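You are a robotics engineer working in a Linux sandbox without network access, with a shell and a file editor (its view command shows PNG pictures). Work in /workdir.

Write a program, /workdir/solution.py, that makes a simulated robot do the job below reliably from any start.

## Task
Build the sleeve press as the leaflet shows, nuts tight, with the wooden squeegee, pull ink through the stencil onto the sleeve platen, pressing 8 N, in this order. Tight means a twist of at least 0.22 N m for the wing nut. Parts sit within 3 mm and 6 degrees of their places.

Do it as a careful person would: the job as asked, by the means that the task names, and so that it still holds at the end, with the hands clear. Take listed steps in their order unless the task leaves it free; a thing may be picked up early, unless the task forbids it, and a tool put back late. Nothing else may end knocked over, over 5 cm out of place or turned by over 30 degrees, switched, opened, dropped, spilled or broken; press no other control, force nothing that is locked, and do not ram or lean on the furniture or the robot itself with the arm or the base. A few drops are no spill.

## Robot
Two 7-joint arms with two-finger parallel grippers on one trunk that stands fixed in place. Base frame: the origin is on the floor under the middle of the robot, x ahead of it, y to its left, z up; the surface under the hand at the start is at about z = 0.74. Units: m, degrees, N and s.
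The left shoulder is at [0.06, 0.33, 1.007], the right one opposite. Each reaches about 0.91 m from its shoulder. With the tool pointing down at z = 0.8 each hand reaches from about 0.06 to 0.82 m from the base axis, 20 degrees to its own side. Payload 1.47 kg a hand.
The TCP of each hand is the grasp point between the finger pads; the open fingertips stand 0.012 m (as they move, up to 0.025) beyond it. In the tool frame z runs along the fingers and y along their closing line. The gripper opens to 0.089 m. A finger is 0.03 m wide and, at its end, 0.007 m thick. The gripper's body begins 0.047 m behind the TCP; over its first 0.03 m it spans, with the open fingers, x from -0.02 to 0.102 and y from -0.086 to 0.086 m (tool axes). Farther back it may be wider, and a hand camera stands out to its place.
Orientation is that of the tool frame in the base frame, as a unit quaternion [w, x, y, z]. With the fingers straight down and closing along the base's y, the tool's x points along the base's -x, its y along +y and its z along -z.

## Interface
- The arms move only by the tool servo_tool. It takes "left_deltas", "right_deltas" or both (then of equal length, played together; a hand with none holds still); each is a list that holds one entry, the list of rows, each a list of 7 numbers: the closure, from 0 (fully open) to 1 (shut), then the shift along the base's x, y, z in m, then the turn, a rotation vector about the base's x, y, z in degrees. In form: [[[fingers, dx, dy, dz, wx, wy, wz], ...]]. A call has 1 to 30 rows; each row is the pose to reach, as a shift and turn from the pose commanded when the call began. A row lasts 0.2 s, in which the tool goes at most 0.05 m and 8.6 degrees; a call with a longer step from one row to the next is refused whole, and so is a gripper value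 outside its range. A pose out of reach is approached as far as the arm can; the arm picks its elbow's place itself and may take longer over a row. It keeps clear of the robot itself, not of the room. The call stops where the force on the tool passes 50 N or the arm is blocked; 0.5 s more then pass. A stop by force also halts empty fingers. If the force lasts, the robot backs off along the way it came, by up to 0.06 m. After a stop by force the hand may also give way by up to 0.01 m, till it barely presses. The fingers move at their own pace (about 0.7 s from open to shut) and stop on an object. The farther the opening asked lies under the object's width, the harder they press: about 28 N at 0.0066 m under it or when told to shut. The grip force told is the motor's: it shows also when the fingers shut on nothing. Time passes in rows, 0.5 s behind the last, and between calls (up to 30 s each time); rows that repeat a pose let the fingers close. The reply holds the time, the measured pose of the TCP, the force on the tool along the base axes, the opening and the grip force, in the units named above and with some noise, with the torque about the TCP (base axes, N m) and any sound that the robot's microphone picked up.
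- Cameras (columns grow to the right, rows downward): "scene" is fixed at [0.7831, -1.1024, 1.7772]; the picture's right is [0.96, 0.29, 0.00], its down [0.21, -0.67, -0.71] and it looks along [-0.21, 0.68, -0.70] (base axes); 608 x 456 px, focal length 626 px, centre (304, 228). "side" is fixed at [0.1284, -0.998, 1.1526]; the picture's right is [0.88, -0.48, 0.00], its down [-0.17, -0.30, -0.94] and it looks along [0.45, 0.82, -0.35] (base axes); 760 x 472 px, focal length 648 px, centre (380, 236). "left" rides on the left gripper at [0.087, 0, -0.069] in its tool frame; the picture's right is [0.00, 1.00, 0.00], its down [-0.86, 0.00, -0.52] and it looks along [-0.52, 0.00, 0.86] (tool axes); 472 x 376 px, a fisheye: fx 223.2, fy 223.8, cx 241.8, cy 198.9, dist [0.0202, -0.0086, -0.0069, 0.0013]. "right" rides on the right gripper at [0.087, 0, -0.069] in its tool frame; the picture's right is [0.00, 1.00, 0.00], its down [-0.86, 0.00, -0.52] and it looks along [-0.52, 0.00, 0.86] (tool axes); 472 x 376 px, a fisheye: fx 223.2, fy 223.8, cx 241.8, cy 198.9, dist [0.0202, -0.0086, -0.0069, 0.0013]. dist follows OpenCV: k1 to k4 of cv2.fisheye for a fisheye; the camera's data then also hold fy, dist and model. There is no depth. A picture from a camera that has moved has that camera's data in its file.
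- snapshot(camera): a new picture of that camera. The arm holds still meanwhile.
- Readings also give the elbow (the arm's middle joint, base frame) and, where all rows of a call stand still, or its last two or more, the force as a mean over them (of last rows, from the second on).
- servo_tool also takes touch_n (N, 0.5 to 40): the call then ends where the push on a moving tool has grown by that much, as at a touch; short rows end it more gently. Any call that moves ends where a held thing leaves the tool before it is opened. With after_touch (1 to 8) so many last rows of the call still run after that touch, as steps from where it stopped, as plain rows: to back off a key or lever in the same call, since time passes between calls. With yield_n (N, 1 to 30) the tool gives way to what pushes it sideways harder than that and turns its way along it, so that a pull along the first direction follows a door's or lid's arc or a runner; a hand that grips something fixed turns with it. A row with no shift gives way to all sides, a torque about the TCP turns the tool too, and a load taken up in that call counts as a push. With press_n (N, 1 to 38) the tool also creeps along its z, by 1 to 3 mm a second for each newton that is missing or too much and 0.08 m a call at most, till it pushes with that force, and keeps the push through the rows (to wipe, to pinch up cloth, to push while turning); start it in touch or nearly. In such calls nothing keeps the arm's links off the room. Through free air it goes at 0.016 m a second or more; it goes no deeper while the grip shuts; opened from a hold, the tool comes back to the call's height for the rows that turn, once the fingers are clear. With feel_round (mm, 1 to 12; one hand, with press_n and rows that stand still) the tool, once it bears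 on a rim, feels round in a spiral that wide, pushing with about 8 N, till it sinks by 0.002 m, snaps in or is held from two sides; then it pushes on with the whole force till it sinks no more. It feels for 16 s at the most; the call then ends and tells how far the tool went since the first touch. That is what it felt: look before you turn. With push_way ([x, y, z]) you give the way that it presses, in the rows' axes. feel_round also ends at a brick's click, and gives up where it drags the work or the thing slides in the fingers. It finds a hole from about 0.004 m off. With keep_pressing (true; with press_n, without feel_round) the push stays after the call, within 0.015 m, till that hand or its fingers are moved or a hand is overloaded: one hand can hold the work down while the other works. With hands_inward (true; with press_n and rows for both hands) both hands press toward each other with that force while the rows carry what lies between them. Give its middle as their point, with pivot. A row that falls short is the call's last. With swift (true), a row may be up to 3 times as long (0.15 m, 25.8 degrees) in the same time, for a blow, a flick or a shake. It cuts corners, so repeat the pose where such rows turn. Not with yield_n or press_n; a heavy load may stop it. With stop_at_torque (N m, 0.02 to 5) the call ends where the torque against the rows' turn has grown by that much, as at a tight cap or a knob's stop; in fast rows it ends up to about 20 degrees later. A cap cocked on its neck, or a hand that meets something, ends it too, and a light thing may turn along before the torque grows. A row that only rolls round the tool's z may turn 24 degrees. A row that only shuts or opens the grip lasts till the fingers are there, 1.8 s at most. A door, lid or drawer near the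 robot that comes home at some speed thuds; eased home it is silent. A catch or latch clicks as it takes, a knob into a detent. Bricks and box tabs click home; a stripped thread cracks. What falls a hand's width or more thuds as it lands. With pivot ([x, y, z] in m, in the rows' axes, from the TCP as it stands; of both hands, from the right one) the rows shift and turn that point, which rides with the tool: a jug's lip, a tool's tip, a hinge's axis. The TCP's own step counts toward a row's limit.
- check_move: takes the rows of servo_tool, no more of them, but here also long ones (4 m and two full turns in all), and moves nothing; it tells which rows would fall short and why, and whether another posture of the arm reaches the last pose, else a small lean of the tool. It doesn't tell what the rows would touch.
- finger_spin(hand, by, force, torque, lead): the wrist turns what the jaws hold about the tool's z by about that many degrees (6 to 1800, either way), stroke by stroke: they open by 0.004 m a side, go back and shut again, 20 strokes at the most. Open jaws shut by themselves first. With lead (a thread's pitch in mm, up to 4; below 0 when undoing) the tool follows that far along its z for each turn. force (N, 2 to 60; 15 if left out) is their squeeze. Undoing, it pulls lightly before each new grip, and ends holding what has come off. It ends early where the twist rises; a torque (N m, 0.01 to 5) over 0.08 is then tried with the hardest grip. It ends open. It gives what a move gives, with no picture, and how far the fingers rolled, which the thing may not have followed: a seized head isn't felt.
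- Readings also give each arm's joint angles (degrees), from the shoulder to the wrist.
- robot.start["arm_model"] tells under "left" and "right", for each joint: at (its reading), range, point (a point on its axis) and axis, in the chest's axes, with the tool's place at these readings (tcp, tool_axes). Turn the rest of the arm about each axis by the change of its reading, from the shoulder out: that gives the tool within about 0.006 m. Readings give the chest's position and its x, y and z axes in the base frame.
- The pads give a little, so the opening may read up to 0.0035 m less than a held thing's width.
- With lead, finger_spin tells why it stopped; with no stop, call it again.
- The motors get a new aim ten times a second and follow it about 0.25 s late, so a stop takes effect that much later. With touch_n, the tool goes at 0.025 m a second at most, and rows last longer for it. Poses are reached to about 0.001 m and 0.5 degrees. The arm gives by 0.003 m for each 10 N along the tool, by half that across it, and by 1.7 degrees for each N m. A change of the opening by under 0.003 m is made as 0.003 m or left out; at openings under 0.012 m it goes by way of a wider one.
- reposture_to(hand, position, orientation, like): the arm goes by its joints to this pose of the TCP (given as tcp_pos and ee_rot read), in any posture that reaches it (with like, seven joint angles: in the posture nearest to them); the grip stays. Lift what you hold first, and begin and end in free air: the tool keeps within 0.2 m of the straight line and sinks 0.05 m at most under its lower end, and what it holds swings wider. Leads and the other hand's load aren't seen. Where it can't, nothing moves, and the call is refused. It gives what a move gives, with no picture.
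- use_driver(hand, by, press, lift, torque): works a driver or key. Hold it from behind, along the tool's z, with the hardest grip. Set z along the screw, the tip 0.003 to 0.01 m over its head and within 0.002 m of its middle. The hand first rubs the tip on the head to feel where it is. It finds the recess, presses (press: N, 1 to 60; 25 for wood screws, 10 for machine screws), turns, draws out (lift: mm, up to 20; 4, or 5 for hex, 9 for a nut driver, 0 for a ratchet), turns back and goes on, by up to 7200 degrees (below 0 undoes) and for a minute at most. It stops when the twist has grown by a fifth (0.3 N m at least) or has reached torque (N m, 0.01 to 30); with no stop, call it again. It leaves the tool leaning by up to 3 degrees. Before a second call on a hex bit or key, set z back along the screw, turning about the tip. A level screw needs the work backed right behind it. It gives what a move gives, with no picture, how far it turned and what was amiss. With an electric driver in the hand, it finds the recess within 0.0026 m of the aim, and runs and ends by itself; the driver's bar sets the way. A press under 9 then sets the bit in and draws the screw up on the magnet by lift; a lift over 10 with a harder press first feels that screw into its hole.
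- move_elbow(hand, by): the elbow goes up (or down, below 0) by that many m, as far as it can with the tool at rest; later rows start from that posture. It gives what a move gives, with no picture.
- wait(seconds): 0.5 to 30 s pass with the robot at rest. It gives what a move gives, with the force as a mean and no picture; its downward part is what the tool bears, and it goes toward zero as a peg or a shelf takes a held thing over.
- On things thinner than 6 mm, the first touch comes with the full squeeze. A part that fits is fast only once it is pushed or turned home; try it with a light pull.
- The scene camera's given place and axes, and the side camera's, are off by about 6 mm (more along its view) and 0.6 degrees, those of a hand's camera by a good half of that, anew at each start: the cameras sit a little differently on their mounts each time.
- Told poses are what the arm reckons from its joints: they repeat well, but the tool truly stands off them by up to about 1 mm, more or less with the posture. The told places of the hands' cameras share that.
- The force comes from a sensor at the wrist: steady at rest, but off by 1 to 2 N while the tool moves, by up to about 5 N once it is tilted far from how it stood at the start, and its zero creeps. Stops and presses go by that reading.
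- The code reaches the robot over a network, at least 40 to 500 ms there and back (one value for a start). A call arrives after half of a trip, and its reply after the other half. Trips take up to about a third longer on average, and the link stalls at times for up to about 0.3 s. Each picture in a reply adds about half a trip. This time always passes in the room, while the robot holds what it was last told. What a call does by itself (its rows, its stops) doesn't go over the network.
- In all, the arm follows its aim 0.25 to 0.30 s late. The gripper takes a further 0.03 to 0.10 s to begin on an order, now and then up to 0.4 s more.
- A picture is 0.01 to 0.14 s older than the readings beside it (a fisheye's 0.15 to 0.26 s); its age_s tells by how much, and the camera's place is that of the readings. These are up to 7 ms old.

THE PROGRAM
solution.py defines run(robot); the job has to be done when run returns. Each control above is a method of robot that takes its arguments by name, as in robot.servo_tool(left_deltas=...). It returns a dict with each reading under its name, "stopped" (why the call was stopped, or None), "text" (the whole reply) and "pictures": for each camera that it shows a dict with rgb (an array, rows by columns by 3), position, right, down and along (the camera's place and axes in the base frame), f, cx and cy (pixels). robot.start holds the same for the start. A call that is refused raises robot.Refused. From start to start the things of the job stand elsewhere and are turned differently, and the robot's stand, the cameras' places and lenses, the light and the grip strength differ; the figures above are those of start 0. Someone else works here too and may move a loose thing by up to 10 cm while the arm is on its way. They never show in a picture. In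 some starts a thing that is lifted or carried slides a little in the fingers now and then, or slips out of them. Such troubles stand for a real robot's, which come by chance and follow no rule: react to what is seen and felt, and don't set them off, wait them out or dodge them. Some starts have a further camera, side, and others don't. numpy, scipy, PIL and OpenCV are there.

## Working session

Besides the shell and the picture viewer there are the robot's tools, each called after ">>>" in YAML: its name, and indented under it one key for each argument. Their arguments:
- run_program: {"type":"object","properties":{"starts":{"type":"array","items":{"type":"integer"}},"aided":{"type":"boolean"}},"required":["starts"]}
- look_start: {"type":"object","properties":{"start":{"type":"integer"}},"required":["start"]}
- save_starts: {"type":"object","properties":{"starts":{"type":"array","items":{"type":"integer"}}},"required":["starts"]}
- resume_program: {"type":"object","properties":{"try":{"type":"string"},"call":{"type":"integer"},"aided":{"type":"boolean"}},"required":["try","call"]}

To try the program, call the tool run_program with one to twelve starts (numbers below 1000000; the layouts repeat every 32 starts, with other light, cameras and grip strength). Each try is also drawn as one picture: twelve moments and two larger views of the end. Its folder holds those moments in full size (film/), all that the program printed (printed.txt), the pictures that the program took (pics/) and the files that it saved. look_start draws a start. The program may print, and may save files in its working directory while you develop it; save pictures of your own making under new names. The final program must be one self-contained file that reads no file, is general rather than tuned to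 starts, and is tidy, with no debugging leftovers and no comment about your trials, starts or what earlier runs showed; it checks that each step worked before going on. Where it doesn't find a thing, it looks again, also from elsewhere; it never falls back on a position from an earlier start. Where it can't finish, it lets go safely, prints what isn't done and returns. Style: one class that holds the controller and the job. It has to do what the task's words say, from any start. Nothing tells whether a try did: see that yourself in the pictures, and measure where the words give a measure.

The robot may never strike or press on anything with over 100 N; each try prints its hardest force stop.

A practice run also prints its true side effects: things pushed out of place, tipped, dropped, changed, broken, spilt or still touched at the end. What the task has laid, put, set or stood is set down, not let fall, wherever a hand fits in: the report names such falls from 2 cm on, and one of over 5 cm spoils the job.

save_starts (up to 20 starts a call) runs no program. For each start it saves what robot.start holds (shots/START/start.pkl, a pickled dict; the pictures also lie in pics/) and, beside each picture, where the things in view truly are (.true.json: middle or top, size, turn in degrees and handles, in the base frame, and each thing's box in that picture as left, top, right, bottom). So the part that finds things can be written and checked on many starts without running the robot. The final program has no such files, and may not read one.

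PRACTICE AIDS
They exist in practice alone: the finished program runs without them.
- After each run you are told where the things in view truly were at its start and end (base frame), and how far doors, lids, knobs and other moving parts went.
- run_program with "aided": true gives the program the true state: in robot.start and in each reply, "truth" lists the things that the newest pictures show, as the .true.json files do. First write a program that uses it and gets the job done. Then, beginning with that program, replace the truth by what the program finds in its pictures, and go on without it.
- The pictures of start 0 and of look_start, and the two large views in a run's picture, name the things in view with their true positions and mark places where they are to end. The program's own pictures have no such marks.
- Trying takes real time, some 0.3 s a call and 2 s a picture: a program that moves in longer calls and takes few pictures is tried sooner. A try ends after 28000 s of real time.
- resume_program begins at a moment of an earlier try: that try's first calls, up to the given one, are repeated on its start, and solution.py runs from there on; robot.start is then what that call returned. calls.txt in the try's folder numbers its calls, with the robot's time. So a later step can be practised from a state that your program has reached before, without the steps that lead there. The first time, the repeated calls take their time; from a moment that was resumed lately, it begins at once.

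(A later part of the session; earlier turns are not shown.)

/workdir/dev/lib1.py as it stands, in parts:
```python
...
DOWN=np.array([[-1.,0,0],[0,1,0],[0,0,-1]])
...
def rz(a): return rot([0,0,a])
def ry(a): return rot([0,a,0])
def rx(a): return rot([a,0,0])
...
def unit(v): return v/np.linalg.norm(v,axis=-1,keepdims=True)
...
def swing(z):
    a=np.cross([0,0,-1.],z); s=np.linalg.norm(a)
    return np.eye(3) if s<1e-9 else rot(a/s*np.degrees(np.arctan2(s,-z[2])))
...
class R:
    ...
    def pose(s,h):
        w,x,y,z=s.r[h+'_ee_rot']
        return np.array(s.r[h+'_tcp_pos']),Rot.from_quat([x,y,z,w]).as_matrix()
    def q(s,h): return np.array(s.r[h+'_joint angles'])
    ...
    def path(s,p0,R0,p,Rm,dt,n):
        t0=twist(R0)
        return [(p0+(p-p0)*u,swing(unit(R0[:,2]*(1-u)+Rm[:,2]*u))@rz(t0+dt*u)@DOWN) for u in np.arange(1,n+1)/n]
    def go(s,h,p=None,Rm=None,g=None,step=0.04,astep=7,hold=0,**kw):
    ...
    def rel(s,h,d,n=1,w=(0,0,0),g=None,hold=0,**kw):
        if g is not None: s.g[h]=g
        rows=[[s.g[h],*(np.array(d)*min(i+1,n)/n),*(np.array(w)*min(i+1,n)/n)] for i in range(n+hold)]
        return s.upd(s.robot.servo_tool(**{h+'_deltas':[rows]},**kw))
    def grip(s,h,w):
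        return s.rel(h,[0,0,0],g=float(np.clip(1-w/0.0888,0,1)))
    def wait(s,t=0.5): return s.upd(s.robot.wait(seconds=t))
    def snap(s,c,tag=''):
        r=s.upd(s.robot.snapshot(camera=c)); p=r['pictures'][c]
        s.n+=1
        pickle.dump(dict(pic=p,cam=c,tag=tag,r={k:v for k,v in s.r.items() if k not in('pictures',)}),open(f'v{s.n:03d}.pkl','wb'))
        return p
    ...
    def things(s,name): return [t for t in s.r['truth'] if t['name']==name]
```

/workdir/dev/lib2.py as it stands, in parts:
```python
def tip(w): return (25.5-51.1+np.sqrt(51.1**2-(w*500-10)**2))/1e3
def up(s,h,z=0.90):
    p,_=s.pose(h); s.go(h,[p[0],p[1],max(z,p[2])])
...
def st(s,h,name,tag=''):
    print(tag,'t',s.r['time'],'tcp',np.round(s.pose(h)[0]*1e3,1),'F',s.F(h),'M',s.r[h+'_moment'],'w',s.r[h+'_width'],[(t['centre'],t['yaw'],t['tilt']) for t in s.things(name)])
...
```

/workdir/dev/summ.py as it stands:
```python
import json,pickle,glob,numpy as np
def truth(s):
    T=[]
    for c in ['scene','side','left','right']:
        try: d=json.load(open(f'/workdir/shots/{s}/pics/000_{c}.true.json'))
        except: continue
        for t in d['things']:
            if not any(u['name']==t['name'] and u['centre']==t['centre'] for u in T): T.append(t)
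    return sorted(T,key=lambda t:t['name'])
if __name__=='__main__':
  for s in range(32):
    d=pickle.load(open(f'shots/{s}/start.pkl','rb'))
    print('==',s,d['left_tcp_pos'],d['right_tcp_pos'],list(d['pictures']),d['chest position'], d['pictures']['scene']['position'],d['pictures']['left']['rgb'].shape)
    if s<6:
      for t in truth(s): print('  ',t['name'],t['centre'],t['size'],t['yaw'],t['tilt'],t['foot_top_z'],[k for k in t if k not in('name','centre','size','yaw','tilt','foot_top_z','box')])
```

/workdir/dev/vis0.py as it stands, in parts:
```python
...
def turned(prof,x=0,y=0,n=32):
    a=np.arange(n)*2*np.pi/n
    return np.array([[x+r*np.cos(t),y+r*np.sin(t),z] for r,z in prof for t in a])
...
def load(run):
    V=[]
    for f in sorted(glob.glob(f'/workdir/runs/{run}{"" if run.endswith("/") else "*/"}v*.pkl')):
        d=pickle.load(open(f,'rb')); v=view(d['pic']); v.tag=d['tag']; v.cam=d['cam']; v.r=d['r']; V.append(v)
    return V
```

```bash
cd /workdir && cat dev/lib2.py dev/e7.py && ls runs && tail -5 runs/008_start20/calls.txt
```

```text
def tip(w): return (25.5-51.1+np.sqrt(51.1**2-(w*500-10)**2))/1e3
def up(s,h,z=0.90):
    p,_=s.pose(h); s.go(h,[p[0],p[1],max(z,p[2])])
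def short(r): return r['stopped'],[l for l in r['text'].split('\n') if not l.startswith(('left_','right_','chest','time','left j','right j'))]
def st(s,h,name,tag=''):
    print(tag,'t',s.r['time'],'tcp',np.round(s.pose(h)[0]*1e3,1),'F',s.F(h),'M',s.r[h+'_moment'],'w',s.r[h+'_width'],[(t['centre'],t['yaw'],t['tilt']) for t in s.things(name)])
def pick(s,h,p,Rm,w,z=0.88):
    p=np.array(p); up(s,h,z); s.go(h,[p[0],p[1],z],Rm,g=1-min(0.0888,w+0.016)/0.0888); s.go(h,p+[0,0,0.03]); s.go(h,p,step=0.01,hold=1); s.go(h,p); s.grip(h,0); s.rel(h,[0,0,0.02],n=4); up(s,h,z)
def down(s,h,p,Rm,name,over=0.002,start=0.035,z=0.89,f=5):
    p=np.array(p); s.go(h,[p[0],p[1],z],Rm); s.go(h,p+[0,0,start],hold=1); s.go(h,p+[0,0,start],hold=1); s.snap(h,'pre_'+name)
    r=s.rel(h,[0,0,-start-over],n=int(start/0.003),touch_n=f); print(name,r['stopped'] and 'touch','left',np.round((s.pose(h)[0]-p)*1e3,1),s.F(h))
    if s.pose(h)[0][2]-p[2]>0.002:
        r=s.rel(h,[0,0,0],n=5,press_n=10,feel_round=3,push_way=[0,0,-1]); print('feel',short(r),np.round((s.pose(h)[0]-p)*1e3,1))
        if s.pose(h)[0][2]-p[2]>0.002:
            r=s.rel(h,[0,0,p[2]-s.pose(h)[0][2]-over],n=10,touch_n=f); print(name,r['stopped'] and 'touch','left',np.round((s.pose(h)[0]-p)*1e3,1),s.F(h))
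def release(s,h,name):
    s.grip(h,min(0.0888,s.r[h+'_width']+0.014)); s.rel(h,[0,0,0.04],n=4); s.snap(h,'post_'+name); st(s,h,name,'released')
def run(robot):
    s=R(robot); h='right'
    b=np.array([0.4714,-0.09,0.77]); V=rz(-90)@DOWN
    s.grip(h,0.048); up(s,h,0.9)
    s.go(h,[0.387,-0.39,0.9],V); s.snap(h)
    t=min(s.things('wing nut'),key=lambda u:np.linalg.norm(np.array(u['centre'])-[0.387,-0.396,0.76])); print(t)
    c=np.array(t['centre']); P=rz(t['yaw'])@rx(90); a=P[:,2]; az=np.degrees(np.arctan2(a[1],a[0]))
    Rm=rz(az+180)@DOWN
    p=c+0.008*a; p[2]=0.752+tip(0.038)
    s.go(h,p+[0,0,0.05],Rm); s.grip(h,0.044);s.go(h,p+[0,0,0.006],Rm); s.go(h,p+[0,0,0.006],Rm); s.rel(h,[0,0,-0.01],n=10,touch_n=2); print(s.pose(h)[0]-p)
    s.rel(h,[0,0,0.0008]); s.grip(h,0.033); st(s,h,'wing nut','shut'); s.snap(h,'shut')
    p=s.pose(h)[0]; bottom=c-0.010*a
    s.rel(h,[0,0,0.02],n=4); up(s,h,0.9); st(s,h,'wing nut','up')
    Rg=P.T@Rm; pg=P.T@(p-bottom); print(pg,Rg[:,2])
    want=rz(180+55-90)@rx(22); z=want@Rg[:,2]; print('tool z',z)
    goal=b+[-0.105,-0.115,0.008*np.sin(np.radians(22))]
    pp=goal+want@pg
    s.go(h,[pp[0],pp[1],0.9],want@Rg); s.go(h,pp+[0,0,0.012]); s.snap('side'); s.snap('scene'); st(s,h,'wing nut','over'); print(s.q(h))
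    s.rel(h,[0,0,-0.016],n=16,touch_n=2); print(s.pose(h)[0]-pp); st(s,h,'wing nut','down'); s.snap(h,'down')
    s.grip(h,0.055); s.wait(1); s.snap(h,'open');  st(s,h,'wing nut','open')
    s.rel(h,[0,0,0.08],n=6)
    s.go(h,[goal[0],goal[1],0.88],V); s.snap(h)
    t=min(s.things('wing nut'),key=lambda u:np.linalg.norm(np.array(u['centre'])-goal)); print(t)
    if t['tilt']>5: return
    yaw=(t['yaw']+180)%180-180
    Rm=rz(yaw)@DOWN; z=0.011+tip(0.003)
    c=np.array(t['centre'])
    s.go(h,[c[0],c[1],0.85],Rm,g=1-0.02/0.0888); s.go(h,[c[0],c[1],0.77+z],hold=1);s.go(h,[c[0],c[1],0.77+z],hold=1); s.grip(h,0); st(s,h,'wing nut','wings'); s.snap(h,'wings')
    s.rel(h,[0,0,0.07],n=6); st(s,h,'wing nut','wings up');s.snap(h,'wings')
    p=b+[0.104,-0.1053,0.044+z]
    s.go(h,p+[0,0,0.03],rz(90)@DOWN); s.go(h,p+[0,0,0.008],hold=1); s.go(h,p+[0,0,0.008],hold=1); s.snap(h,'over'); st(s,h,'wing nut','over')
    s.rel(h,[0,0,-0.016],n=16,touch_n=4); st(s,h,'wing nut','touch'); print(s.pose(h)[0]-p,s.q(h))
    r=s.rel(h,[0,0,0],n=5,press_n=6,feel_round=2); print(short(r)); st(s,h,'wing nut','feel'); print(s.pose(h)[0]-p)
    for k in range(4):
        r=s.rel(h,[0,0,0],n=8,w=[0,0,-60],press_n=4,stop_at_torque=0.25); print(short(r)); st(s,h,'wing nut','turn'); print(s.pose(h)[0]-p,s.q(h))
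    s.snap(h,'turned')
003_start27
004_start27
005_start3
006_start0
007_start2
007_start20
007_start3
008_start20
009_start11
009_start12
009_start20
009_start9
132 228.1 s snapshot
133 229.1 s servo_tool
134 230.5 s servo_tool
135 230.6 s snapshot
136 231.9 s servo_tool
```

>>> resume_program:
  try: "008_start20"
  call: 73
  aided: true

```text
start 20: the program ran to its end; ended at 138 s after 26 calls; force stops 0; side effects: none; picture: runs/010_start20/film.png
truly, at the start (base frame, m): rail spacer middle [0.524, -0.381, 0.761], turned 165.0 degrees; rail washer middle [0.531, -0.455, 0.762], turned -90.0 degrees; rail spacer middle [0.316, -0.41, 0.761], turned -78.0 degrees; rail washer middle [0.531, -0.511, 0.762], turned -90.0 degrees; register rail middle [0.596, -0.395, 0.762], turned -90.0 degrees; platen riser middle [0.385, -0.492, 0.761], turned 7.0 degrees; sleeve platen middle [0.471, -0.298, 0.758], turned -90.0 degrees; sleeve screen middle [0.515, 0.265, 0.769], turned -90.0 degrees; wing nut middle [0.387, -0.396, 0.76], turned -91.0 degrees; screen pad middle [0.342, 0.184, 0.767], turned -4.0 degrees; wing nut middle [0.313, -0.533, 0.76], turned 158.0 degrees; screen pad middle [0.399, 0.138, 0.767], turned 80.0 degrees; register fork middle [0.32, 0.338, 0.76], turned -66.0 degrees; wooden squeegee middle [0.511, 0.12, 0.789], turned -90.0 degrees; press base middle [0.471, -0.09, 0.783], turned -90.0 degrees; press board middle [0.471, -0.09, 0.755], turned -90.0 degrees
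truly, at the end (base frame, m): rail spacer middle [0.575, -0.196, 0.779], turned 166.0 degrees; rail washer middle [0.575, -0.196, 0.801], turned -91.0 degrees; rail spacer middle [0.576, 0.016, 0.779], turned -79.0 degrees; rail washer middle [0.531, -0.511, 0.762], turned -90.0 degrees; register rail middle [0.575, -0.09, 0.798], turned -90.0 degrees; platen riser middle [0.385, -0.493, 0.761], turned 7.0 degrees; sleeve platen middle [0.471, -0.298, 0.758], turned -90.0 degrees; sleeve screen middle [0.515, 0.265, 0.769], turned -90.0 degrees; wing nut middle [0.365, -0.331, 0.76], turned 72.0 degrees; screen pad middle [0.342, 0.181, 0.767], turned -94.0 degrees; wing nut middle [0.311, -0.532, 0.759], turned 158.0 degrees; screen pad middle [0.398, 0.138, 0.767], turned 171.0 degrees; register fork middle [0.32, 0.338, 0.76], turned -66.0 degrees; wooden squeegee middle [0.511, 0.12, 0.789], turned -90.0 degrees; press base middle [0.471, -0.09, 0.783], turned -90.0 degrees; press board middle [0.471, -0.09, 0.755], turned -90.0 degrees
{'name': 'wing nut', 'centre': [0.387, -0.398, 0.76], 'size': [0.038, 0.016, 0.02], 'yaw': -91.0, 'tilt': 90, 'foot_top_z': [0.746, 0.773]}
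[-0.00020122  0.00026038 -0.00090119]
shut t 121.5 tcp [ 379.3 -397.9  776.6] F [0.1 0.2 0.6] M [-0.01, 0.02, 0.01] w 0.0371 [([0.387, -0.398, 0.76], -91.0, 90), ([0.311, -0.532, 0.759], 158.0, 90)]
up t 124.1 tcp [ 378.5 -397.7  899.9] F [ 0.2 -0.1 -0.4] M [0.01, 0.02, 0.01] w 0.0367 [([0.387, -0.398, 0.883], -91.0, 90), ([0.311, -0.532, 0.759], 158.0, 90)]
[3.43987601e-05 1.66000000e-02 1.77005725e-02] [ 0.00000000e+00 -1.00000000e+00 -2.22044605e-16]
tool z [ 0.53181081  0.75950455 -0.37460659]
STOP stopped in row 15 (right hand): the held thing left the tool; the commanded pose is now the measured one
over t 128.8 tcp [ 361.3 -211.9  807.4] F [0.4 0.3 0.2] M [-0.06, 0.09, 0.02] w 0.0324 [([0.365, -0.331, 0.76], 72.0, 90), ([0.311, -0.532, 0.759], 158.0, 90)]
[  71.6  -29.4  -75.1  177.7   -8.2   -7.8 -113.7]
[0.00015299 0.00015645 0.00937299]
down t 130.5 tcp [ 361.5 -212.   805. ] F [-0.3  0.1  1.4] M [-0.05, 0.06, 0.02] w 0.0324 [([0.365, -0.331, 0.76], 72.0, 90), ([0.311, -0.532, 0.759], 158.0, 90)]
open t 133.3 tcp [ 361.7 -212.   805.3] F [ 1.1 -0.3  2. ] M [-0.01, 0.06, 0.06] w 0.055 [([0.365, -0.331, 0.76], 72.0, 90), ([0.311, -0.532, 0.759], 158.0, 90)]
{'name': 'wing nut', 'centre': [0.365, -0.331, 0.76], 'size': [0.038, 0.016, 0.02], 'yaw': 72.0, 'tilt': 90, 'foot_top_z': [0.746, 0.773]}
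```

```bash
cd /workdir && cat dev/vis0.py dev/mont.py dev/summ2.py
```

```text
import numpy as np, cv2, pickle, glob, sys
from scipy.spatial.transform import Rotation as Rot
from scipy.spatial import ConvexHull
sys.path.insert(0,'/workdir/dev')
from mont import mont
from types import SimpleNamespace as NS
def rot(v): return Rot.from_rotvec(v,degrees=True).as_matrix()
def unit(v): return v/np.linalg.norm(v,axis=-1,keepdims=True)
def frame(p=(0,0,0),R=None):
    T=np.eye(4); T[:3,3]=p
    if R is not None: T[:3,:3]=R if np.ndim(R)==2 else rot(R)
    return T
def apply(T,P): return P@T[:3,:3].T+T[:3,3]
inv=np.linalg.inv
def box(x,y,z): return np.array([[a,b,c] for a in x for b in y for c in z],float)
def turned(prof,x=0,y=0,n=32):
    a=np.arange(n)*2*np.pi/n
    return np.array([[x+r*np.cos(t),y+r*np.sin(t),z] for r,z in prof for t in a])
def shape(solids,rings=(),pitch=1.5):
    E=[];planes=[]
    for V in solids:
        h=ConvexHull(V); planes.append(np.unique(h.equations.round(5),axis=0))
        for i,(tri,nb) in enumerate(zip(h.simplices,h.neighbors)):
            for k,j in enumerate(nb):
                n1,n2=h.equations[i,:3],h.equations[j,:3]
                if j<i or n1@n2>0.9999: continue
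                a,b=V[np.delete(tri,k)]; m=max(1,round(np.linalg.norm(b-a)/pitch))
                for u in (np.arange(m)+.5)/m: E.append([*(a+u*(b-a)),*unit(b-a),*n1,*n2])
    for x,y,z,r,s in rings:
        m=round(2*np.pi*r/pitch)
        for t in np.arange(m)*2*np.pi/m:
            E.append([x+r*np.cos(t),y+r*np.sin(t),z,-np.sin(t),np.cos(t),0,0,0,s,0,0,s*1.001])
    E=np.array(E)
    S=NS(p=E[:,:3],t=E[:,3:6],n1=E[:,6:9],n2=E[:,9:],planes=planes,solids=solids)
    d=(S.n1*S.n2).sum(1); S.sharp=(d<0.8)|(d>1.0005)
    return S
def hidden(planes,P,eye):
    out=np.zeros(len(P),bool)
    for pl in planes:
        a=P@pl[:,:3].T+pl[:,3]; b=(eye-P)@pl[:,:3].T
        t=-a/np.where(np.abs(b)<1e-9,1e-9,b)
        lo=np.where(b<0,t,0).max(1).clip(0); hi=np.where(b>=0,t,1).min(1)
        out|=lo<hi
    return out
def view(pic,fix=np.eye(4)):
    T=frame(np.array(pic['position'])*1e3,Rot.from_matrix(np.array([pic['right'],pic['down'],pic['along']]).T).as_matrix())
    return NS(told=T,T=T@fix,f=np.array([pic['f'],pic.get('fy',pic['f'])]),c=np.array([pic['cx'],pic['cy']])-0.5,k=pic.get('dist'),rgb=pic['rgb'],img=pic['rgb'].astype('float32'))
def project(v,P,T=None):
    T=v.T if T is None else T
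    Q=(P-T[:3,3])@T[:3,:3]
    if v.k is None: return Q[...,:2]/Q[...,2:]*v.f+v.c
    r=np.hypot(Q[...,0],Q[...,1])+1e-9; th=np.arctan2(r,Q[...,2]); t2=th*th
    d=th*(1+t2*(v.k[0]+t2*(v.k[1]+t2*(v.k[2]+t2*v.k[3]))))
    return Q[...,:2]*(d/r)[...,None]*v.f+v.c
def sample(img,uv):
    sh=uv.shape[:-1]; uv=uv.reshape(sh[0],-1,2).astype('float32')
    return cv2.remap(img,uv,None,cv2.INTER_LINEAR).reshape(*sh,*img.shape[2:])
def visible(S,T,v):
    eye=apply(inv(T),v.T[:3,3]); d=eye-S.p
    a,b=(S.n1*d).sum(1),(S.n2*d).sum(1)
    i=np.flatnonzero((a*b<0)|(S.sharp&(a>0)&(b>0)))
    i=i[~hidden(S.planes,S.p[i]+0.25*unit(S.n1[i]+S.n2[i]),eye)]
    return i,(a*b<0)[i]
def match(S,T,v,reach,sil=False):
    i,s=visible(S,T,v)
    if sil: i=i[s]
    P=apply(T,S.p[i]); uv=project(v,P)
    ok=(np.linalg.norm(uv-v.c,axis=1)<235)&(uv[:,1]>8)&(uv[:,1]<(np.where(abs(uv[:,0]-242)<170,230,300)))&(uv[:,0]>8)&(uv[:,0]<464)
    i,P,uv=i[ok],P[ok],uv[ok]
    if len(i)==0: return np.zeros((0,3)),np.zeros((0,2)),np.zeros((0,2)),np.zeros(0)
    t=unit(project(v,P+0.1*S.t[i]@T[:3,:3].T)-uv); n=t[:,::-1]*[1,-1]
    o=np.arange(-reach-1,reach+1.1,0.5)
    L=sum(sample(v.img,uv[:,None]+n[:,None]*o[:,None]+k*t[:,None]) for k in(-1,0,1))/3
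    g=np.linalg.norm(L[:,3:]+L[:,2:-1]-L[:,1:-2]-L[:,:-3],axis=2)/2; o=(o[3:]+o[:-3])/2
    pk=(g[:,1:-1]>=g[:,2:])&(g[:,1:-1]>g[:,:-2])
    sc=pk*np.sqrt(g[:,1:-1])*np.exp(-0.5*(o[1:-1]/reach)**2)
    j=sc.argmax(1)+1; r=np.arange(len(j))
    a,b,c=g[r,j-1],g[r,j],g[r,j+1]
    off=o[j]+0.25*(a-c)/np.minimum(a-2*b+c,-1e-6)
    w=np.clip(b/15,0,1)*(sc.max(1)>0)
    return S.p[i],n,uv+n*off[:,None],w
def gn(res,n,prior,scale):
    x=np.zeros(n)
    r0,w=res(x); J=np.stack([(res(0.01*e)[0]-r0)/0.01 for e in np.eye(n)],1)
    for k in range(4):
        r=r0+J@x; W=w/(1+(r/scale)**2)
        x=-np.linalg.solve(J.T@(J*W[:,None])+np.diag(prior),J.T@(W*r0))
    return x,np.sqrt((W*r*r).sum()/W.sum())
def calib(objs,V,free=True):
    # objs: [(shape,T)] moved together
    fix=np.eye(4); G=np.eye(4); c0=objs[0][1][:3,3]
    for reach in (10,8,5,4,3,2,2):
        M=[]
        for v in V:
            v.T=v.told@fix
            for S,T in objs:
                P,n,uv,w=match(S,G@T,v,reach)
                M.append((v,apply(G@T,P),n,uv,w))
        mv=lambda x: frame(c0+x[6:9],x[9:12])@frame(-c0)
        def res(x):
            F=fix@frame(x[:3],x[3:6]); D=mv(x)
            return np.concatenate([((project(v,apply(D,P),v.told@F)-uv)*n).sum(1) for v,P,n,uv,w in M]),np.concatenate([m[4] for m in M])
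        x,e=gn(res,12,[.1]*3+[3]*3+([.01]*3+[1e6,1e6,.01] if free else [1e7]*6),reach/4)
        fix=fix@frame(x[:3],x[3:6]); G=mv(x)@G
    for v in V: v.T=v.told@fix
    print('fix',fix[:3,3].round(2),Rot.from_matrix(fix[:3,:3]).as_rotvec(degrees=True).round(2),'obj',(G@objs[0][1])[:3,3].round(2),Rot.from_matrix(G[:3,:3]).as_rotvec(degrees=True).round(2),'rms',round(e,3))
    return fix,G
def fit(S,T,V,prior=[.01]*6,reaches=(5,4,3,2,2,1.5)):
    for reach in reaches:
        M=[(v,*match(S,T,v,reach)) for v in V]
        mv=lambda x: frame(T[:3,3]+x[:3],rot(x[3:])@T[:3,:3])
        def res(x):
            D=mv(x)
            return np.concatenate([((project(v,apply(D,P))-uv)*n).sum(1) for v,P,n,uv,w in M]),np.concatenate([m[4] for m in M])
        x,e=gn(res,6,prior,reach/4); T=mv(x)
    return T,e
def crop(v,c,size,px=360,objs=(),gain=1.0,up=None):
    # virtual pinhole crop aimed at c, size mm across at c
    eye=v.T[:3,3]; z=unit(c-eye); x=unit(np.cross(z,[0,0,1.]) if up is None else np.cross(z,up)); y=np.cross(z,x)
    g=(np.arange(px)-px/2+.5)*size/px
    P=c+g[None,:,None]*x+g[:,None,None]*y
    im=cv2.remap(v.rgb,project(v,P).astype('float32'),None,cv2.INTER_CUBIC)[...,::-1]
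    im=(im*gain).clip(0,255).astype('uint8').copy()
    for S,T in objs:
        i,s=visible(S,T,v); Q=apply(T,S.p[i])-eye
        Q=Q/(Q@z)[:,None]*np.linalg.norm(c-eye)
        for a,b in zip(Q@x,Q@y): cv2.circle(im,(int((a*px/size+px/2)),int((b*px/size+px/2))),1,(0,255,0),-1)
    return im
def ortho(v,T,xr,yr,k=4,gain=1.,grid=10):
    # plane z=0 of T; picture right = x, up = y
    X,Y=np.meshgrid(np.arange(xr[0],xr[1],1/k),np.arange(yr[1],yr[0],-1/k))
    im=cv2.remap(v.rgb,project(v,apply(T,np.dstack([X,Y,0*X]))).astype('float32'),None,cv2.INTER_CUBIC)[...,::-1]
    im=(im*gain).clip(0,255).astype('uint8').copy()
    if grid:
      for x in range(-500,500,grid):
        for y in range(-500,500,grid):
            if xr[0]<=x<xr[1] and yr[0]<y<=yr[1]: cv2.circle(im,(int((x-xr[0])*k),int((yr[1]-y)*k)),2 if x==0 or y==0 else 1,(0,0,255) if x==0 or y==0 else (0,255,0),-1)
    return im
def load(run):
    V=[]
    for f in sorted(glob.glob(f'/workdir/runs/{run}{"" if run.endswith("/") else "*/"}v*.pkl')):
        d=pickle.load(open(f,'rb')); v=view(d['pic']); v.tag=d['tag']; v.cam=d['cam']; v.r=d['r']; V.append(v)
    return V
import cv2,numpy as np,glob,sys
def mont(ims,cols,out='view/a.png'):
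    h=max(i.shape[0] for i in ims); w=max(i.shape[1] for i in ims)
    rows=(len(ims)+cols-1)//cols
    o=np.zeros((h*rows,w*cols,3),'uint8')
    for k,i in enumerate(ims):
        if i.ndim==2: i=np.dstack([i]*3)
        o[k//cols*h:k//cols*h+i.shape[0],k%cols*w:k%cols*w+i.shape[1]]=i
    cv2.imwrite('/workdir/'+out,o)
import sys; sys.path.insert(0,'/workdir/dev')
from summ import *
from collections import defaultdict
D=defaultdict(list)
for s in range(32):
    T=truth(s)
    b=[t for t in T if t['name']=='press base'][0]
    D['base'].append(f"{s}:({b['centre'][0]:.3f},{b['centre'][1]:.3f},{b['yaw']:.0f})")
    for t in T:
        if t['name'] in('press base','press board'):continue
        c=np.array(t['centre'])-b['centre']
        D[t['name']].append(f"{s}:({c[0]*1e3:.0f},{c[1]*1e3:.0f},{t['centre'][2]*1e3-740:.0f},y{t.get('yaw',999):.0f},t{t.get('tilt')})")
for k,v in D.items(): print(k,len(v),' '.join(v));print()
```

View /workdir/runs/010_start20/film.png

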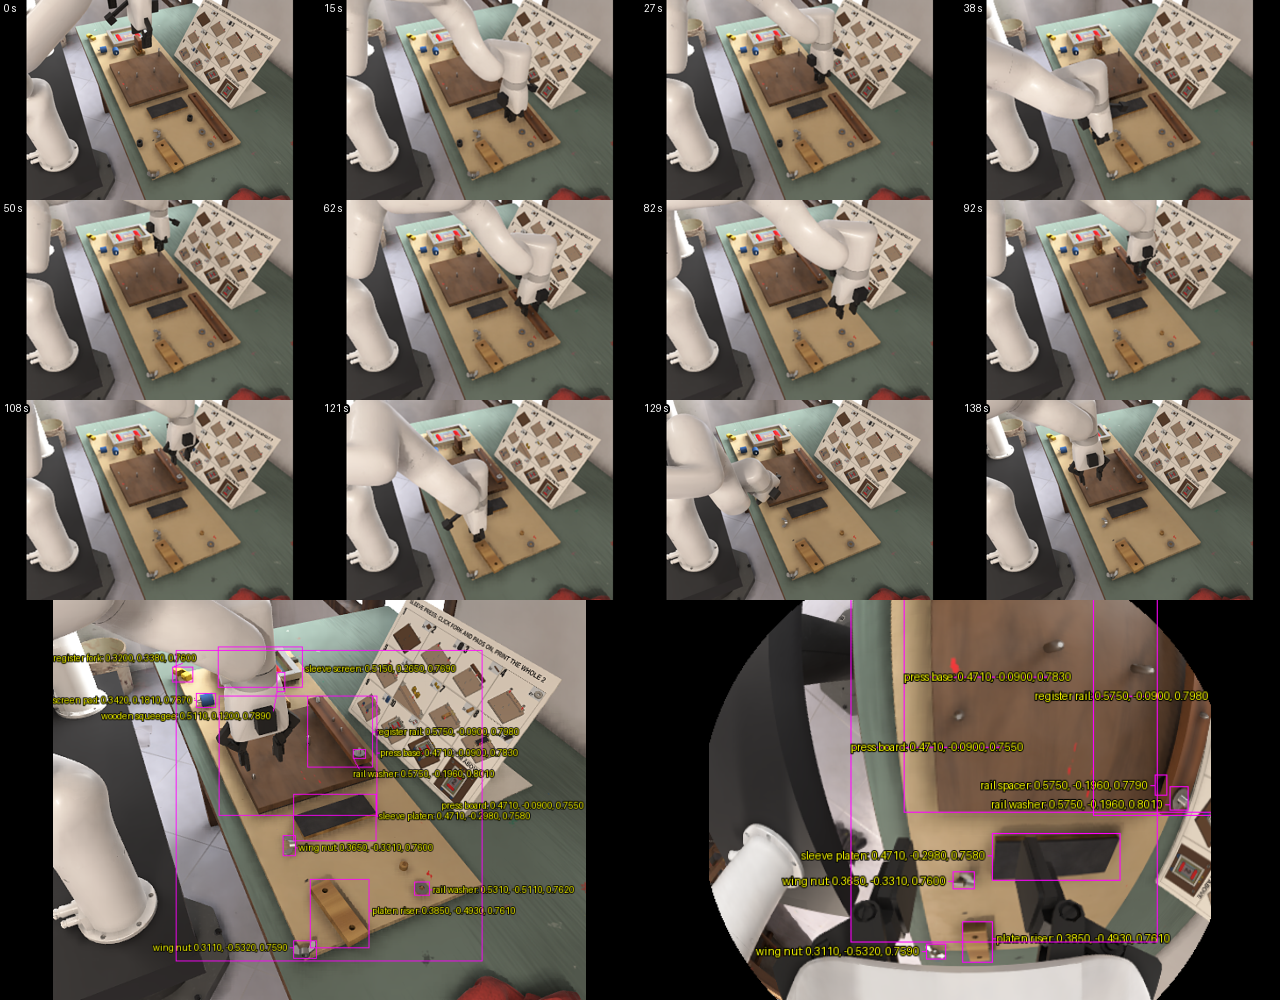

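```bash
cd /workdir && cat runs/010_start20/calls.txt | tail -30; ls runs/010_start20 runs/010_start20/pics
```

```text
70 103.5 s servo_tool
71 104.4 s servo_tool
72 105.8 s servo_tool
73 105.9 s snapshot
74 106.9 s servo_tool
75 107.8 s servo_tool
76 110.6 s servo_tool
77 110.6 s snapshot
78 114.6 s servo_tool
79 115.4 s servo_tool
80 116.4 s servo_tool
81 117.1 s servo_tool
82 119.5 s servo_tool
83 120.3 s servo_tool
84 121.5 s servo_tool
85 121.5 s snapshot
86 123.0 s servo_tool
87 124.1 s servo_tool
88 127.5 s servo_tool
89 128.8 s servo_tool
90 128.9 s snapshot
91 129.0 s snapshot
92 130.5 s servo_tool
93 130.5 s snapshot
94 131.7 s servo_tool
95 133.3 s wait
96 133.3 s snapshot
97 135.2 s servo_tool
98 137.5 s servo_tool
99 137.6 s snapshot
runs/010_start20:
calls.txt
film
film.png
pics
printed.txt
solution.py
v001.pkl
v002.pkl
v003.pkl
v004.pkl
v005.pkl
v006.pkl
v007.pkl

runs/010_start20/pics:
090_right.json
090_right.png
095_right.json
095_right.png
105_right.json
105_right.png
111_side.json
111_side.png
112_scene.json
112_scene.png
114_right.json
114_right.png
117_right.json
117_right.png
121_right.json
121_right.png
```

```bash
cd /workdir && sed -i 's/\[0.387,-0.39,0.9\]/[0.365,-0.331,0.9]/; s/\[0.387,-0.396,0.76\]/[0.365,-0.331,0.76]/' dev/e7.py && cat dev/lib1.py dev/lib2.py dev/e7.py > solution.py
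```

```text
(no output)
```

>>> resume_program:
  try: "010_start20"
  call: 99
  aided: true

```text
start 20: the program ran to its end; ended at 172 s after 26 calls; force stops 1, the hardest at 99 N; side effects: none; picture: runs/011_start20/film.png
truly, at the start (base frame, m): rail spacer middle [0.524, -0.381, 0.761], turned 165.0 degrees; rail washer middle [0.531, -0.455, 0.762], turned -90.0 degrees; rail spacer middle [0.316, -0.41, 0.761], turned -78.0 degrees; rail washer middle [0.531, -0.511, 0.762], turned -90.0 degrees; register rail middle [0.596, -0.395, 0.762], turned -90.0 degrees; platen riser middle [0.385, -0.492, 0.761], turned 7.0 degrees; sleeve platen middle [0.471, -0.298, 0.758], turned -90.0 degrees; sleeve screen middle [0.515, 0.265, 0.769], turned -90.0 degrees; wing nut middle [0.387, -0.396, 0.76], turned -91.0 degrees; screen pad middle [0.342, 0.184, 0.767], turned -4.0 degrees; wing nut middle [0.313, -0.533, 0.76], turned 158.0 degrees; screen pad middle [0.399, 0.138, 0.767], turned 80.0 degrees; register fork middle [0.32, 0.338, 0.76], turned -66.0 degrees; wooden squeegee middle [0.511, 0.12, 0.789], turned -90.0 degrees; press base middle [0.471, -0.09, 0.783], turned -90.0 degrees; press board middle [0.471, -0.09, 0.755], turned -90.0 degrees
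truly, at the end (base frame, m): rail spacer middle [0.575, -0.196, 0.779], turned 166.0 degrees; rail washer middle [0.575, -0.195, 0.801], turned -91.0 degrees; rail washer middle [0.531, -0.511, 0.762], turned -90.0 degrees; register rail middle [0.575, -0.09, 0.798], turned -90.0 degrees; platen riser middle [0.385, -0.493, 0.761], turned 7.0 degrees; sleeve platen middle [0.471, -0.298, 0.758], turned -90.0 degrees; sleeve screen middle [0.515, 0.265, 0.769], turned -90.0 degrees; wing nut middle [0.376, -0.193, 0.776], turned 144.0 degrees; screen pad middle [0.342, 0.181, 0.767], turned -94.0 degrees; wing nut middle [0.311, -0.532, 0.759], turned 158.0 degrees; screen pad middle [0.398, 0.138, 0.767], turned 171.0 degrees; register fork middle [0.32, 0.338, 0.76], turned -66.0 degrees; wooden squeegee middle [0.511, 0.12, 0.789], turned -90.0 degrees; press base middle [0.471, -0.09, 0.783], turned -90.0 degrees; press board middle [0.471, -0.09, 0.755], turned -90.0 degrees; press leaflet middle [0.778, -0.174, 0.873], turned -84.0 degrees
{'name': 'wing nut', 'centre': [0.374, -0.129, 0.776], 'size': [0.038, 0.016, 0.02], 'yaw': 130.0, 'tilt': 119, 'foot_top_z': [0.765, 0.788]}
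STOP stopped in row 2 (right hand): the force on the tool passed its limit at 99 N (the readings are from after the stop); the commanded pose is now the measured one
STOP stopped in row 1 (right hand): the held thing left the tool; the commanded pose is now the measured one
[ 0.00037164 -0.0003423   0.01679881]
shut t 152.7 tcp [ 380.8 -124.5  795. ] F [ 0.1  0.  -0.2] M [-0.01, 0.0, 0.0] w 0.0378 [([0.375, -0.129, 0.777], 130.0, 119), ([0.311, -0.532, 0.759], 158.0, 90)]
up t 155.4 tcp [ 380.5 -124.9  899.8] F [ 0.  -0.4 -0.6] M [0.05, 0.0, 0.01] w 0.0378 [([0.374, -0.13, 0.882], 130.0, 119), ([0.311, -0.532, 0.759], 158.0, 90)]
[-0.00092376  0.019       0.01810165] [ 0.00000000e+00 -1.00000000e+00 -2.22044605e-16]
tool z [ 0.53181081  0.75950455 -0.37460659]
over t 159.8 tcp [ 361.2 -214.7  809. ] F [ 0.5 -1.1  0. ] M [0.01, 0.07, 0.13] w 0.0378 [([0.369, -0.203, 0.794], 145.0, 51), ([0.311, -0.532, 0.759], 158.0, 90)]
[  76.   -67.8 -138.9  172.7  -64.4  -15.2  -65.6]
[ 6.58289413e-04 -5.94235849e-04  2.06764195e-06]
down t 163.5 tcp [ 361.6 -215.   796.9] F [ 0.6 -0.7  0.4] M [0.01, 0.06, 0.12] w 0.0378 [([0.37, -0.203, 0.782], 145.0, 52), ([0.311, -0.532, 0.759], 158.0, 90)]
open t 166.3 tcp [ 361.6 -215.   796.8] F [ 0.5 -0.5  0.2] M [-0.02, 0.08, 0.1] w 0.055 [([0.376, -0.193, 0.776], 144.0, 119), ([0.311, -0.532, 0.759], 158.0, 90)]
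{'name': 'wing nut', 'centre': [0.376, -0.193, 0.776], 'size': [0.038, 0.016, 0.02], 'yaw': 144.0, 'tilt': 119, 'foot_top_z': [0.765, 0.788]}
```

```bash
cd /workdir
python3 dev/summ2.py | head -1; cat > dev/t5.py <<'E'
import sys; sys.path.insert(0,'/workdir/dev')
from vis0 import *
from summ import truth
import pickle
W=np.array([(8,3.5),(16,6.5),(19,13.5),(18,20),(12.5,20),(7.5,9.5)])
V=np.vstack([turned([(8,0),(8,10)],n=48)]+[[[s*r,y,z] for r,z in W for y in(-1.5,1.5)] for s in(1,-1)])
h=ConvexHull(V)
for cz in (6.5,7.5,8.5,9.5):
  c=np.array([0,0,cz]); out=set()
  for tri,e in zip(h.simplices,h.equations):
    p=c-(e[:3]@c+e[3])*e[:3]; b=np.linalg.lstsq(np.vstack([V[tri].T,[1,1,1]]),[*p,1],rcond=None)[0]
    if b.min()>-1e-6: out.add((tuple(np.abs(e[:2]).round(2)),round(np.degrees(np.arccos(-e[2]))),round(-(e[:3]@c+e[3]),1)))
  print(cz,[(tuple(map(float,a)),b,float(c)) for a,b,c in out])
for s in range(32):
    b=np.array([t for t in truth(s) if t['name']=='press base'][0]['centre'])*1e3
    d=[[np.hypot(b[0]+105-60,b[1]+sy*105-sh*330) for sh in(1,-1)] for sy in (1,-1)]
    if max(min(x) for x in d)>690: print(s,b[:2],np.round(d).tolist())
m=pickle.load(open('shots/0/start.pkl','rb'))['arm_model']['right']
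for k,v in m.items(): print(k,v)
E
python3 dev/t5.py
```

```text
base 32 0:(0.521,-0.090,-90) 1:(0.571,0.010,-90) 2:(0.421,0.060,-90) 3:(0.471,0.060,-90) 4:(0.521,0.060,-90) 5:(0.571,-0.040,-90) 6:(0.521,0.060,-90) 7:(0.571,0.060,-90) 8:(0.571,0.010,-90) 9:(0.521,0.060,-90) 10:(0.621,-0.040,-90) 11:(0.471,0.060,-90) 12:(0.521,-0.040,-90) 13:(0.571,0.110,-90) 14:(0.571,0.110,-90) 15:(0.521,0.060,-90) 16:(0.521,0.110,-90) 17:(0.621,-0.090,-90) 18:(0.421,0.060,-90) 19:(0.621,0.010,-90) 20:(0.471,-0.090,-90) 21:(0.571,0.060,-90) 22:(0.571,0.010,-90) 23:(0.571,0.060,-90) 24:(0.571,0.010,-90) 25:(0.571,0.060,-90) 26:(0.571,0.010,-90) 27:(0.421,-0.090,-90) 28:(0.621,0.010,-90) 29:(0.421,0.060,-90) 30:(0.521,0.010,-90) 31:(0.471,0.060,-90)
6.5 [((0.2, 0.98), 90, 8.0), ((0.07, 1.0), 90, 8.0), ((0.0, 0.84), 123, 8.6), ((0.32, 0.95), 90, 8.0), ((0.59, 0.52), 52, 10.3), ((0.0, 0.0), 0, 6.5), ((0.0, 0.0), 180, 13.5)]
7.5 [((0.2, 0.98), 90, 8.0), ((0.0, 0.0), 0, 7.5), ((0.07, 1.0), 90, 8.0), ((0.0, 0.84), 123, 8.1), ((0.32, 0.95), 90, 8.0), ((0.0, 0.0), 180, 12.5)]
8.5 [((0.2, 0.98), 90, 8.0), ((0.07, 1.0), 90, 8.0), ((0.0, 0.0), 180, 11.5), ((0.32, 0.95), 90, 8.0), ((0.0, 0.84), 123, 7.5), ((0.0, 0.0), 0, 8.5)]
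9.5 [((0.2, 0.98), 90, 8.0), ((0.07, 1.0), 90, 8.0), ((0.32, 0.94), 94, 8.0), ((0.32, 0.95), 90, 8.0), ((0.0, 0.0), 0, 9.5), ((0.0, 0.0), 180, 10.5), ((0.0, 0.84), 123, 7.0), ((0.61, 0.21), 40, 12.4), ((0.61, 0.3), 43, 12.4)]
10 [621. -40.] [[717.0, 774.0], [818.0, 691.0]]
13 [571. 110.] [[627.0, 822.0], [696.0, 701.0]]
14 [571. 110.] [[627.0, 822.0], [696.0, 701.0]]
17 [621. -90.] [[737.0, 750.0], [848.0, 680.0]]
19 [621.  10.] [[700.0, 801.0], [790.0, 706.0]]
28 [621.  10.] [[700.0, 801.0], [790.0, 706.0]]
at [-64.01, -37.63, 47.96, 121.16, 27.0, 86.56, 155.53]
range [[-175.0, 175.0], [-116.0, 118.0], [-175.0, 175.0], [-3.0, 181.0], [-175.0, 175.0], [-95.0, 178.0], [-175.0, 175.0]]
point [[0.06, -0.33, 0.0], [0.06, -0.33, 0.0], [-0.0184, -0.1692, 0.2321], [0.0289, -0.1772, 0.2535], [0.3584, -0.2884, 0.3019], [0.3584, -0.2884, 0.3019], [0.4276, -0.3199, 0.2049]]
axis [[0.0, 0.0, 1.0], [0.8989, 0.4382, 0.0], [-0.2675, 0.5488, 0.792], [0.3442, 0.8222, -0.4534], [0.9086, -0.4134, -0.06], [0.4141, 0.9102, -0.0003], [-0.0002, -0.0002, -1.0]]
slides [False, False, False, False, False, False, False]
tcp [0.4275, -0.32, 0.0551]
tool_axes [[-1.0, -0.0001, 0.0002], [-0.0001, 1.0, -0.0002], [-0.0002, -0.0002, -1.0]]
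```

```bash
cd /workdir && cat > dev/e8.py <<'E'
def gd(s,h,p,Rm,pre=0.012,over=0.002,f=3):
    p=np.array(p); s.go(h,[p[0],p[1],max(0.88,p[2]+0.06)],Rm); s.go(h,p+[0,0,pre+0.02],Rm); s.go(h,p+[0,0,pre+0.02],Rm)
    return s.rel(h,[0,0,-pre-0.02-over],n=12,touch_n=f)
def run(robot):
    s=R(robot); h='right'
    b=np.array([0.4714,-0.09,0.77]); V=rz(-90)@DOWN
    s.grip(h,0.048); up(s,h,0.9)
    goal=np.array([0.387,-0.39,0.76])
    for k in range(4):
        s.go(h,[goal[0],goal[1],0.9],V); s.snap('scene'); s.snap(h)
        t=min(s.things('wing nut'),key=lambda u:np.linalg.norm(np.array(u['centre'])-goal)); print(t)
        if t['tilt']<5: break
        c=np.array(t['centre']); P=rz(t['yaw'])@rx(t['tilt']); a=P[:,2]; az=np.degrees(np.arctan2(a[1],a[0]))
        zs=0.77 if c[2]>0.77 else 0.752
        lean=0 if t['tilt']<100 else 28
        Rm=rz(az+180)@ry(-lean)@DOWN
        if Rm[:,2]@a<-0.2 and lean: Rm=rz(az+180)@ry(lean)@DOWN
        print('tool',Rm[:,2],Rm[:,0],'axis',a)
        e=c+0.008*a; e[2]=zs+0.015*np.sin(np.radians(lean))
        p=e-Rm[:,2]*tip(0.038)
        if lean: p=p-0.003*unit(a*[1,1,0])
        s.grip(h,0.045); gd(s,h,p,Rm,f=2); print(s.pose(h)[0]-p)
        s.rel(h,[0,0,0.0008]); s.grip(h,0.033); st(s,h,'wing nut','shut'); s.snap(h,'shut')
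        p=s.pose(h)[0]; bottom=c-0.010*a
        s.rel(h,[0,0,0.02],n=4); up(s,h,0.9)
        Rg=P.T@Rm; pg=P.T@(p-bottom); print(pg,Rg[:,2])
        res=t['tilt']-lean-70
        want=rz(180+20-90)@rx(res); z=want@Rg[:,2]; print('tool z',z,res)
        goal=b+[-0.10,0.0,0.008*np.sin(np.radians(res))]
        want=rz(180+60-90)@rx(res); goal=b+[0.0,-0.11,0.008*np.sin(np.radians(res))]
        want=rz(180+90-90)@rx(res)
        pp=goal+want@pg
        r=s.go(h,[pp[0],pp[1],0.9],want@Rg)
        if r['stopped']: s.grip(h,0.048); continue
        gd(s,h,pp,want@Rg,over=0.004,f=2); print(s.pose(h)[0]-pp,s.q(h)); st(s,h,'wing nut','down'); s.snap(h,'down'); s.snap('side')
        s.grip(h,0.055); s.wait(1); s.snap(h,'open');  st(s,h,'wing nut','open')
        s.rel(h,[0,0,0.08],n=6)
    if t['tilt']>5: return
    yaw=(t['yaw']+180)%180-180
    Rm=rz(yaw)@DOWN; z=0.011+tip(0.003)
    c=np.array(t['centre']); zs=0.77 if c[2]>0.77 else 0.752
    s.grip(h,0.02); gd(s,h,[c[0],c[1],zs+z],Rm,over=0); s.grip(h,0); st(s,h,'wing nut','wings'); s.snap(h,'wings')
    s.rel(h,[0,0,0.07],n=6); st(s,h,'wing nut','wings up');s.snap(h,'wings')
    p=b+[0.104,-0.1053,0.044+z]
    up(s,h,0.9); s.go(h,[p[0],p[1],0.9],rz(90)@DOWN);s.go(h,p+[0,0,0.03]); s.go(h,p+[0,0,0.008],hold=1); s.go(h,p+[0,0,0.008],hold=1); s.snap(h,'over'); st(s,h,'wing nut','over')
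    s.rel(h,[0,0,-0.016],n=16,touch_n=4); st(s,h,'wing nut','touch'); print(s.pose(h)[0]-p,s.q(h))
E
cat dev/lib1.py dev/lib2.py dev/e8.py > solution.py; python3 - <<'E'
import numpy as np,sys
sys.path.insert(0,'dev')
from lib1 import *
for l in(-28,28):
    R=rz(180)@ry(l)@DOWN; print(l,R[:,2],R[:,0])
E
```

```text
-28 [-4.69471563e-01  5.74936847e-17 -8.82947593e-01] [ 8.82947593e-01 -1.08129894e-16 -4.69471563e-01]
28 [ 4.69471563e-01 -5.74936847e-17 -8.82947593e-01] [ 8.82947593e-01 -1.08129894e-16  4.69471563e-01]
```

>>> resume_program:
  try: "011_start20"
  call: 125
  aided: true

```text
start 20: the program ran to its end; ended at 297 s after 98 calls; force stops 1, the hardest at 99 N; side effects: none; picture: runs/012_start20/film.png
truly, at the start (base frame, m): rail spacer middle [0.524, -0.381, 0.761], turned 165.0 degrees; rail washer middle [0.531, -0.455, 0.762], turned -90.0 degrees; rail spacer middle [0.316, -0.41, 0.761], turned -78.0 degrees; rail washer middle [0.531, -0.511, 0.762], turned -90.0 degrees; register rail middle [0.596, -0.395, 0.762], turned -90.0 degrees; platen riser middle [0.385, -0.492, 0.761], turned 7.0 degrees; sleeve platen middle [0.471, -0.298, 0.758], turned -90.0 degrees; sleeve screen middle [0.515, 0.265, 0.769], turned -90.0 degrees; wing nut middle [0.387, -0.396, 0.76], turned -91.0 degrees; screen pad middle [0.342, 0.184, 0.767], turned -4.0 degrees; wing nut middle [0.313, -0.533, 0.76], turned 158.0 degrees; screen pad middle [0.399, 0.138, 0.767], turned 80.0 degrees; register fork middle [0.32, 0.338, 0.76], turned -66.0 degrees; wooden squeegee middle [0.511, 0.12, 0.789], turned -90.0 degrees; press base middle [0.471, -0.09, 0.783], turned -90.0 degrees; press board middle [0.471, -0.09,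 0.755], turned -90.0 degrees
truly, at the end (base frame, m): rail washer middle [0.575, -0.195, 0.801], turned -91.0 degrees; rail washer middle [0.531, -0.511, 0.762], turned -90.0 degrees; register rail middle [0.575, -0.09, 0.798], turned -90.0 degrees; platen riser middle [0.385, -0.493, 0.761], turned 7.0 degrees; sleeve platen middle [0.471, -0.298, 0.758], turned -90.0 degrees; sleeve screen middle [0.515, 0.265, 0.769], turned -90.0 degrees; wing nut middle [0.376, -0.193, 0.776], turned 144.0 degrees; screen pad middle [0.342, 0.181, 0.767], turned -94.0 degrees; wing nut middle [0.311, -0.532, 0.759], turned 157.0 degrees; screen pad middle [0.398, 0.138, 0.767], turned 171.0 degrees; register fork middle [0.32, 0.338, 0.76], turned -66.0 degrees; wooden squeegee middle [0.511, 0.12, 0.789], turned -90.0 degrees; press base middle [0.471, -0.09, 0.783], turned -90.0 degrees; press board middle [0.471, -0.09, 0.755], turned -90.0 degrees; press leaflet middle [0.778, -0.174, 0.873], turned -84.0 degrees
191781e-07  9.43746204e-05 -1.97601023e-03] [  89.2  -91.8 -110.6  131.8  -29.7   44.8  -90.1]
down t 231.1 tcp [ 471.9 -221.2  792.7] F [ 0.2 -0.4  0.8] M [-0.03, 0.04, 0.05] w 0.0328 [([0.376, -0.193, 0.776], 144.0, 119), ([0.311, -0.532, 0.759], 157.0, 90)]
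open t 233.8 tcp [ 471.9 -221.2  792.8] F [ 0.3 -0.4  0.4] M [-0.06, 0.04, 0.08] w 0.055 [([0.376, -0.193, 0.776], 144.0, 119), ([0.311, -0.532, 0.759], 157.0, 90)]
{'name': 'wing nut', 'centre': [0.376, -0.193, 0.776], 'size': [0.038, 0.016, 0.02], 'yaw': 144.0, 'tilt': 119, 'foot_top_z': [0.765, 0.788]}
tool [-0.27594846 -0.37981047 -0.88294759] [ 0.51898357  0.71431961 -0.46947156] axis [ 0.51408857  0.70758221 -0.48480962]
[ 0.00023439 -0.00051538 -0.00095193]
shut t 249.0 tcp [ 385.4 -180.8  799.1] F [-0.1 -0.3  0.3] M [0.05, -0.04, -0.01] w 0.0328 [([0.376, -0.193, 0.776], 144.0, 119), ([0.311, -0.532, 0.759], 157.0, 90)]
[-0.00043378  0.02766745  0.01226583] [ 1.60331899e-16 -9.99847695e-01  1.74524064e-02]
tool z [ 0.88302222  0.3213938  -0.34202014] 21
[ 6.66220331e-04  3.41090441e-05 -1.73321301e-03] [  90.6  -88.3 -111.1  132.1  -25.    43.2  -93.3]
down t 261.7 tcp [ 472.5 -221.4  792.5] F [0.4 0.  1. ] M [-0.04, 0.03, 0.08] w 0.0328 [([0.376, -0.193, 0.776], 144.0, 119), ([0.311, -0.532, 0.759], 157.0, 90)]
open t 264.4 tcp [ 472.4 -221.4  792.5] F [ 0.2 -0.1  0.3] M [-0.05, 0.04, 0.06] w 0.055 [([0.376, -0.193, 0.776], 144.0, 119), ([0.311, -0.532, 0.759], 157.0, 90)]
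{'name': 'wing nut', 'centre': [0.376, -0.193, 0.776], 'size': [0.038, 0.016, 0.02], 'yaw': 144.0, 'tilt': 119, 'foot_top_z': [0.765, 0.788]}
tool [-0.27594846 -0.37981047 -0.88294759] [ 0.51898357  0.71431961 -0.46947156] axis [ 0.51408857  0.70758221 -0.48480962]
[ 0.00033439 -0.00021538 -0.00095193]
shut t 279.6 tcp [ 385.4 -180.8  799.1] F [-0.1 -0.7 -0.1] M [0.07, -0.02, -0.02] w 0.0328 [([0.376, -0.193, 0.776], 144.0, 119), ([0.311, -0.532, 0.759], 157.0, 90)]
[-0.00043378  0.02766745  0.01226583] [ 1.60331899e-16 -9.99847695e-01  1.74524064e-02]
tool z [ 0.88302222  0.3213938  -0.34202014] 21
[ 2.66220331e-04 -6.58909559e-05 -1.63321301e-03] [  92.3  -83.6 -111.9  132.6  -18.1   41.6  -98.2]
down t 292.5 tcp [ 472.1 -221.5  792.6] F [ 0.6 -0.3  0.7] M [-0.05, 0.05, 0.11] w 0.0328 [([0.376, -0.193, 0.776], 144.0, 119), ([0.311, -0.532, 0.759], 157.0, 90)]
open t 295.2 tcp [ 472.  -221.5  792.6] F [ 0.5 -0.4  0.5] M [-0.07, 0.05, 0.1] w 0.055 [([0.376, -0.193, 0.776], 144.0, 119), ([0.311, -0.532, 0.759], 157.0, 90)]
```

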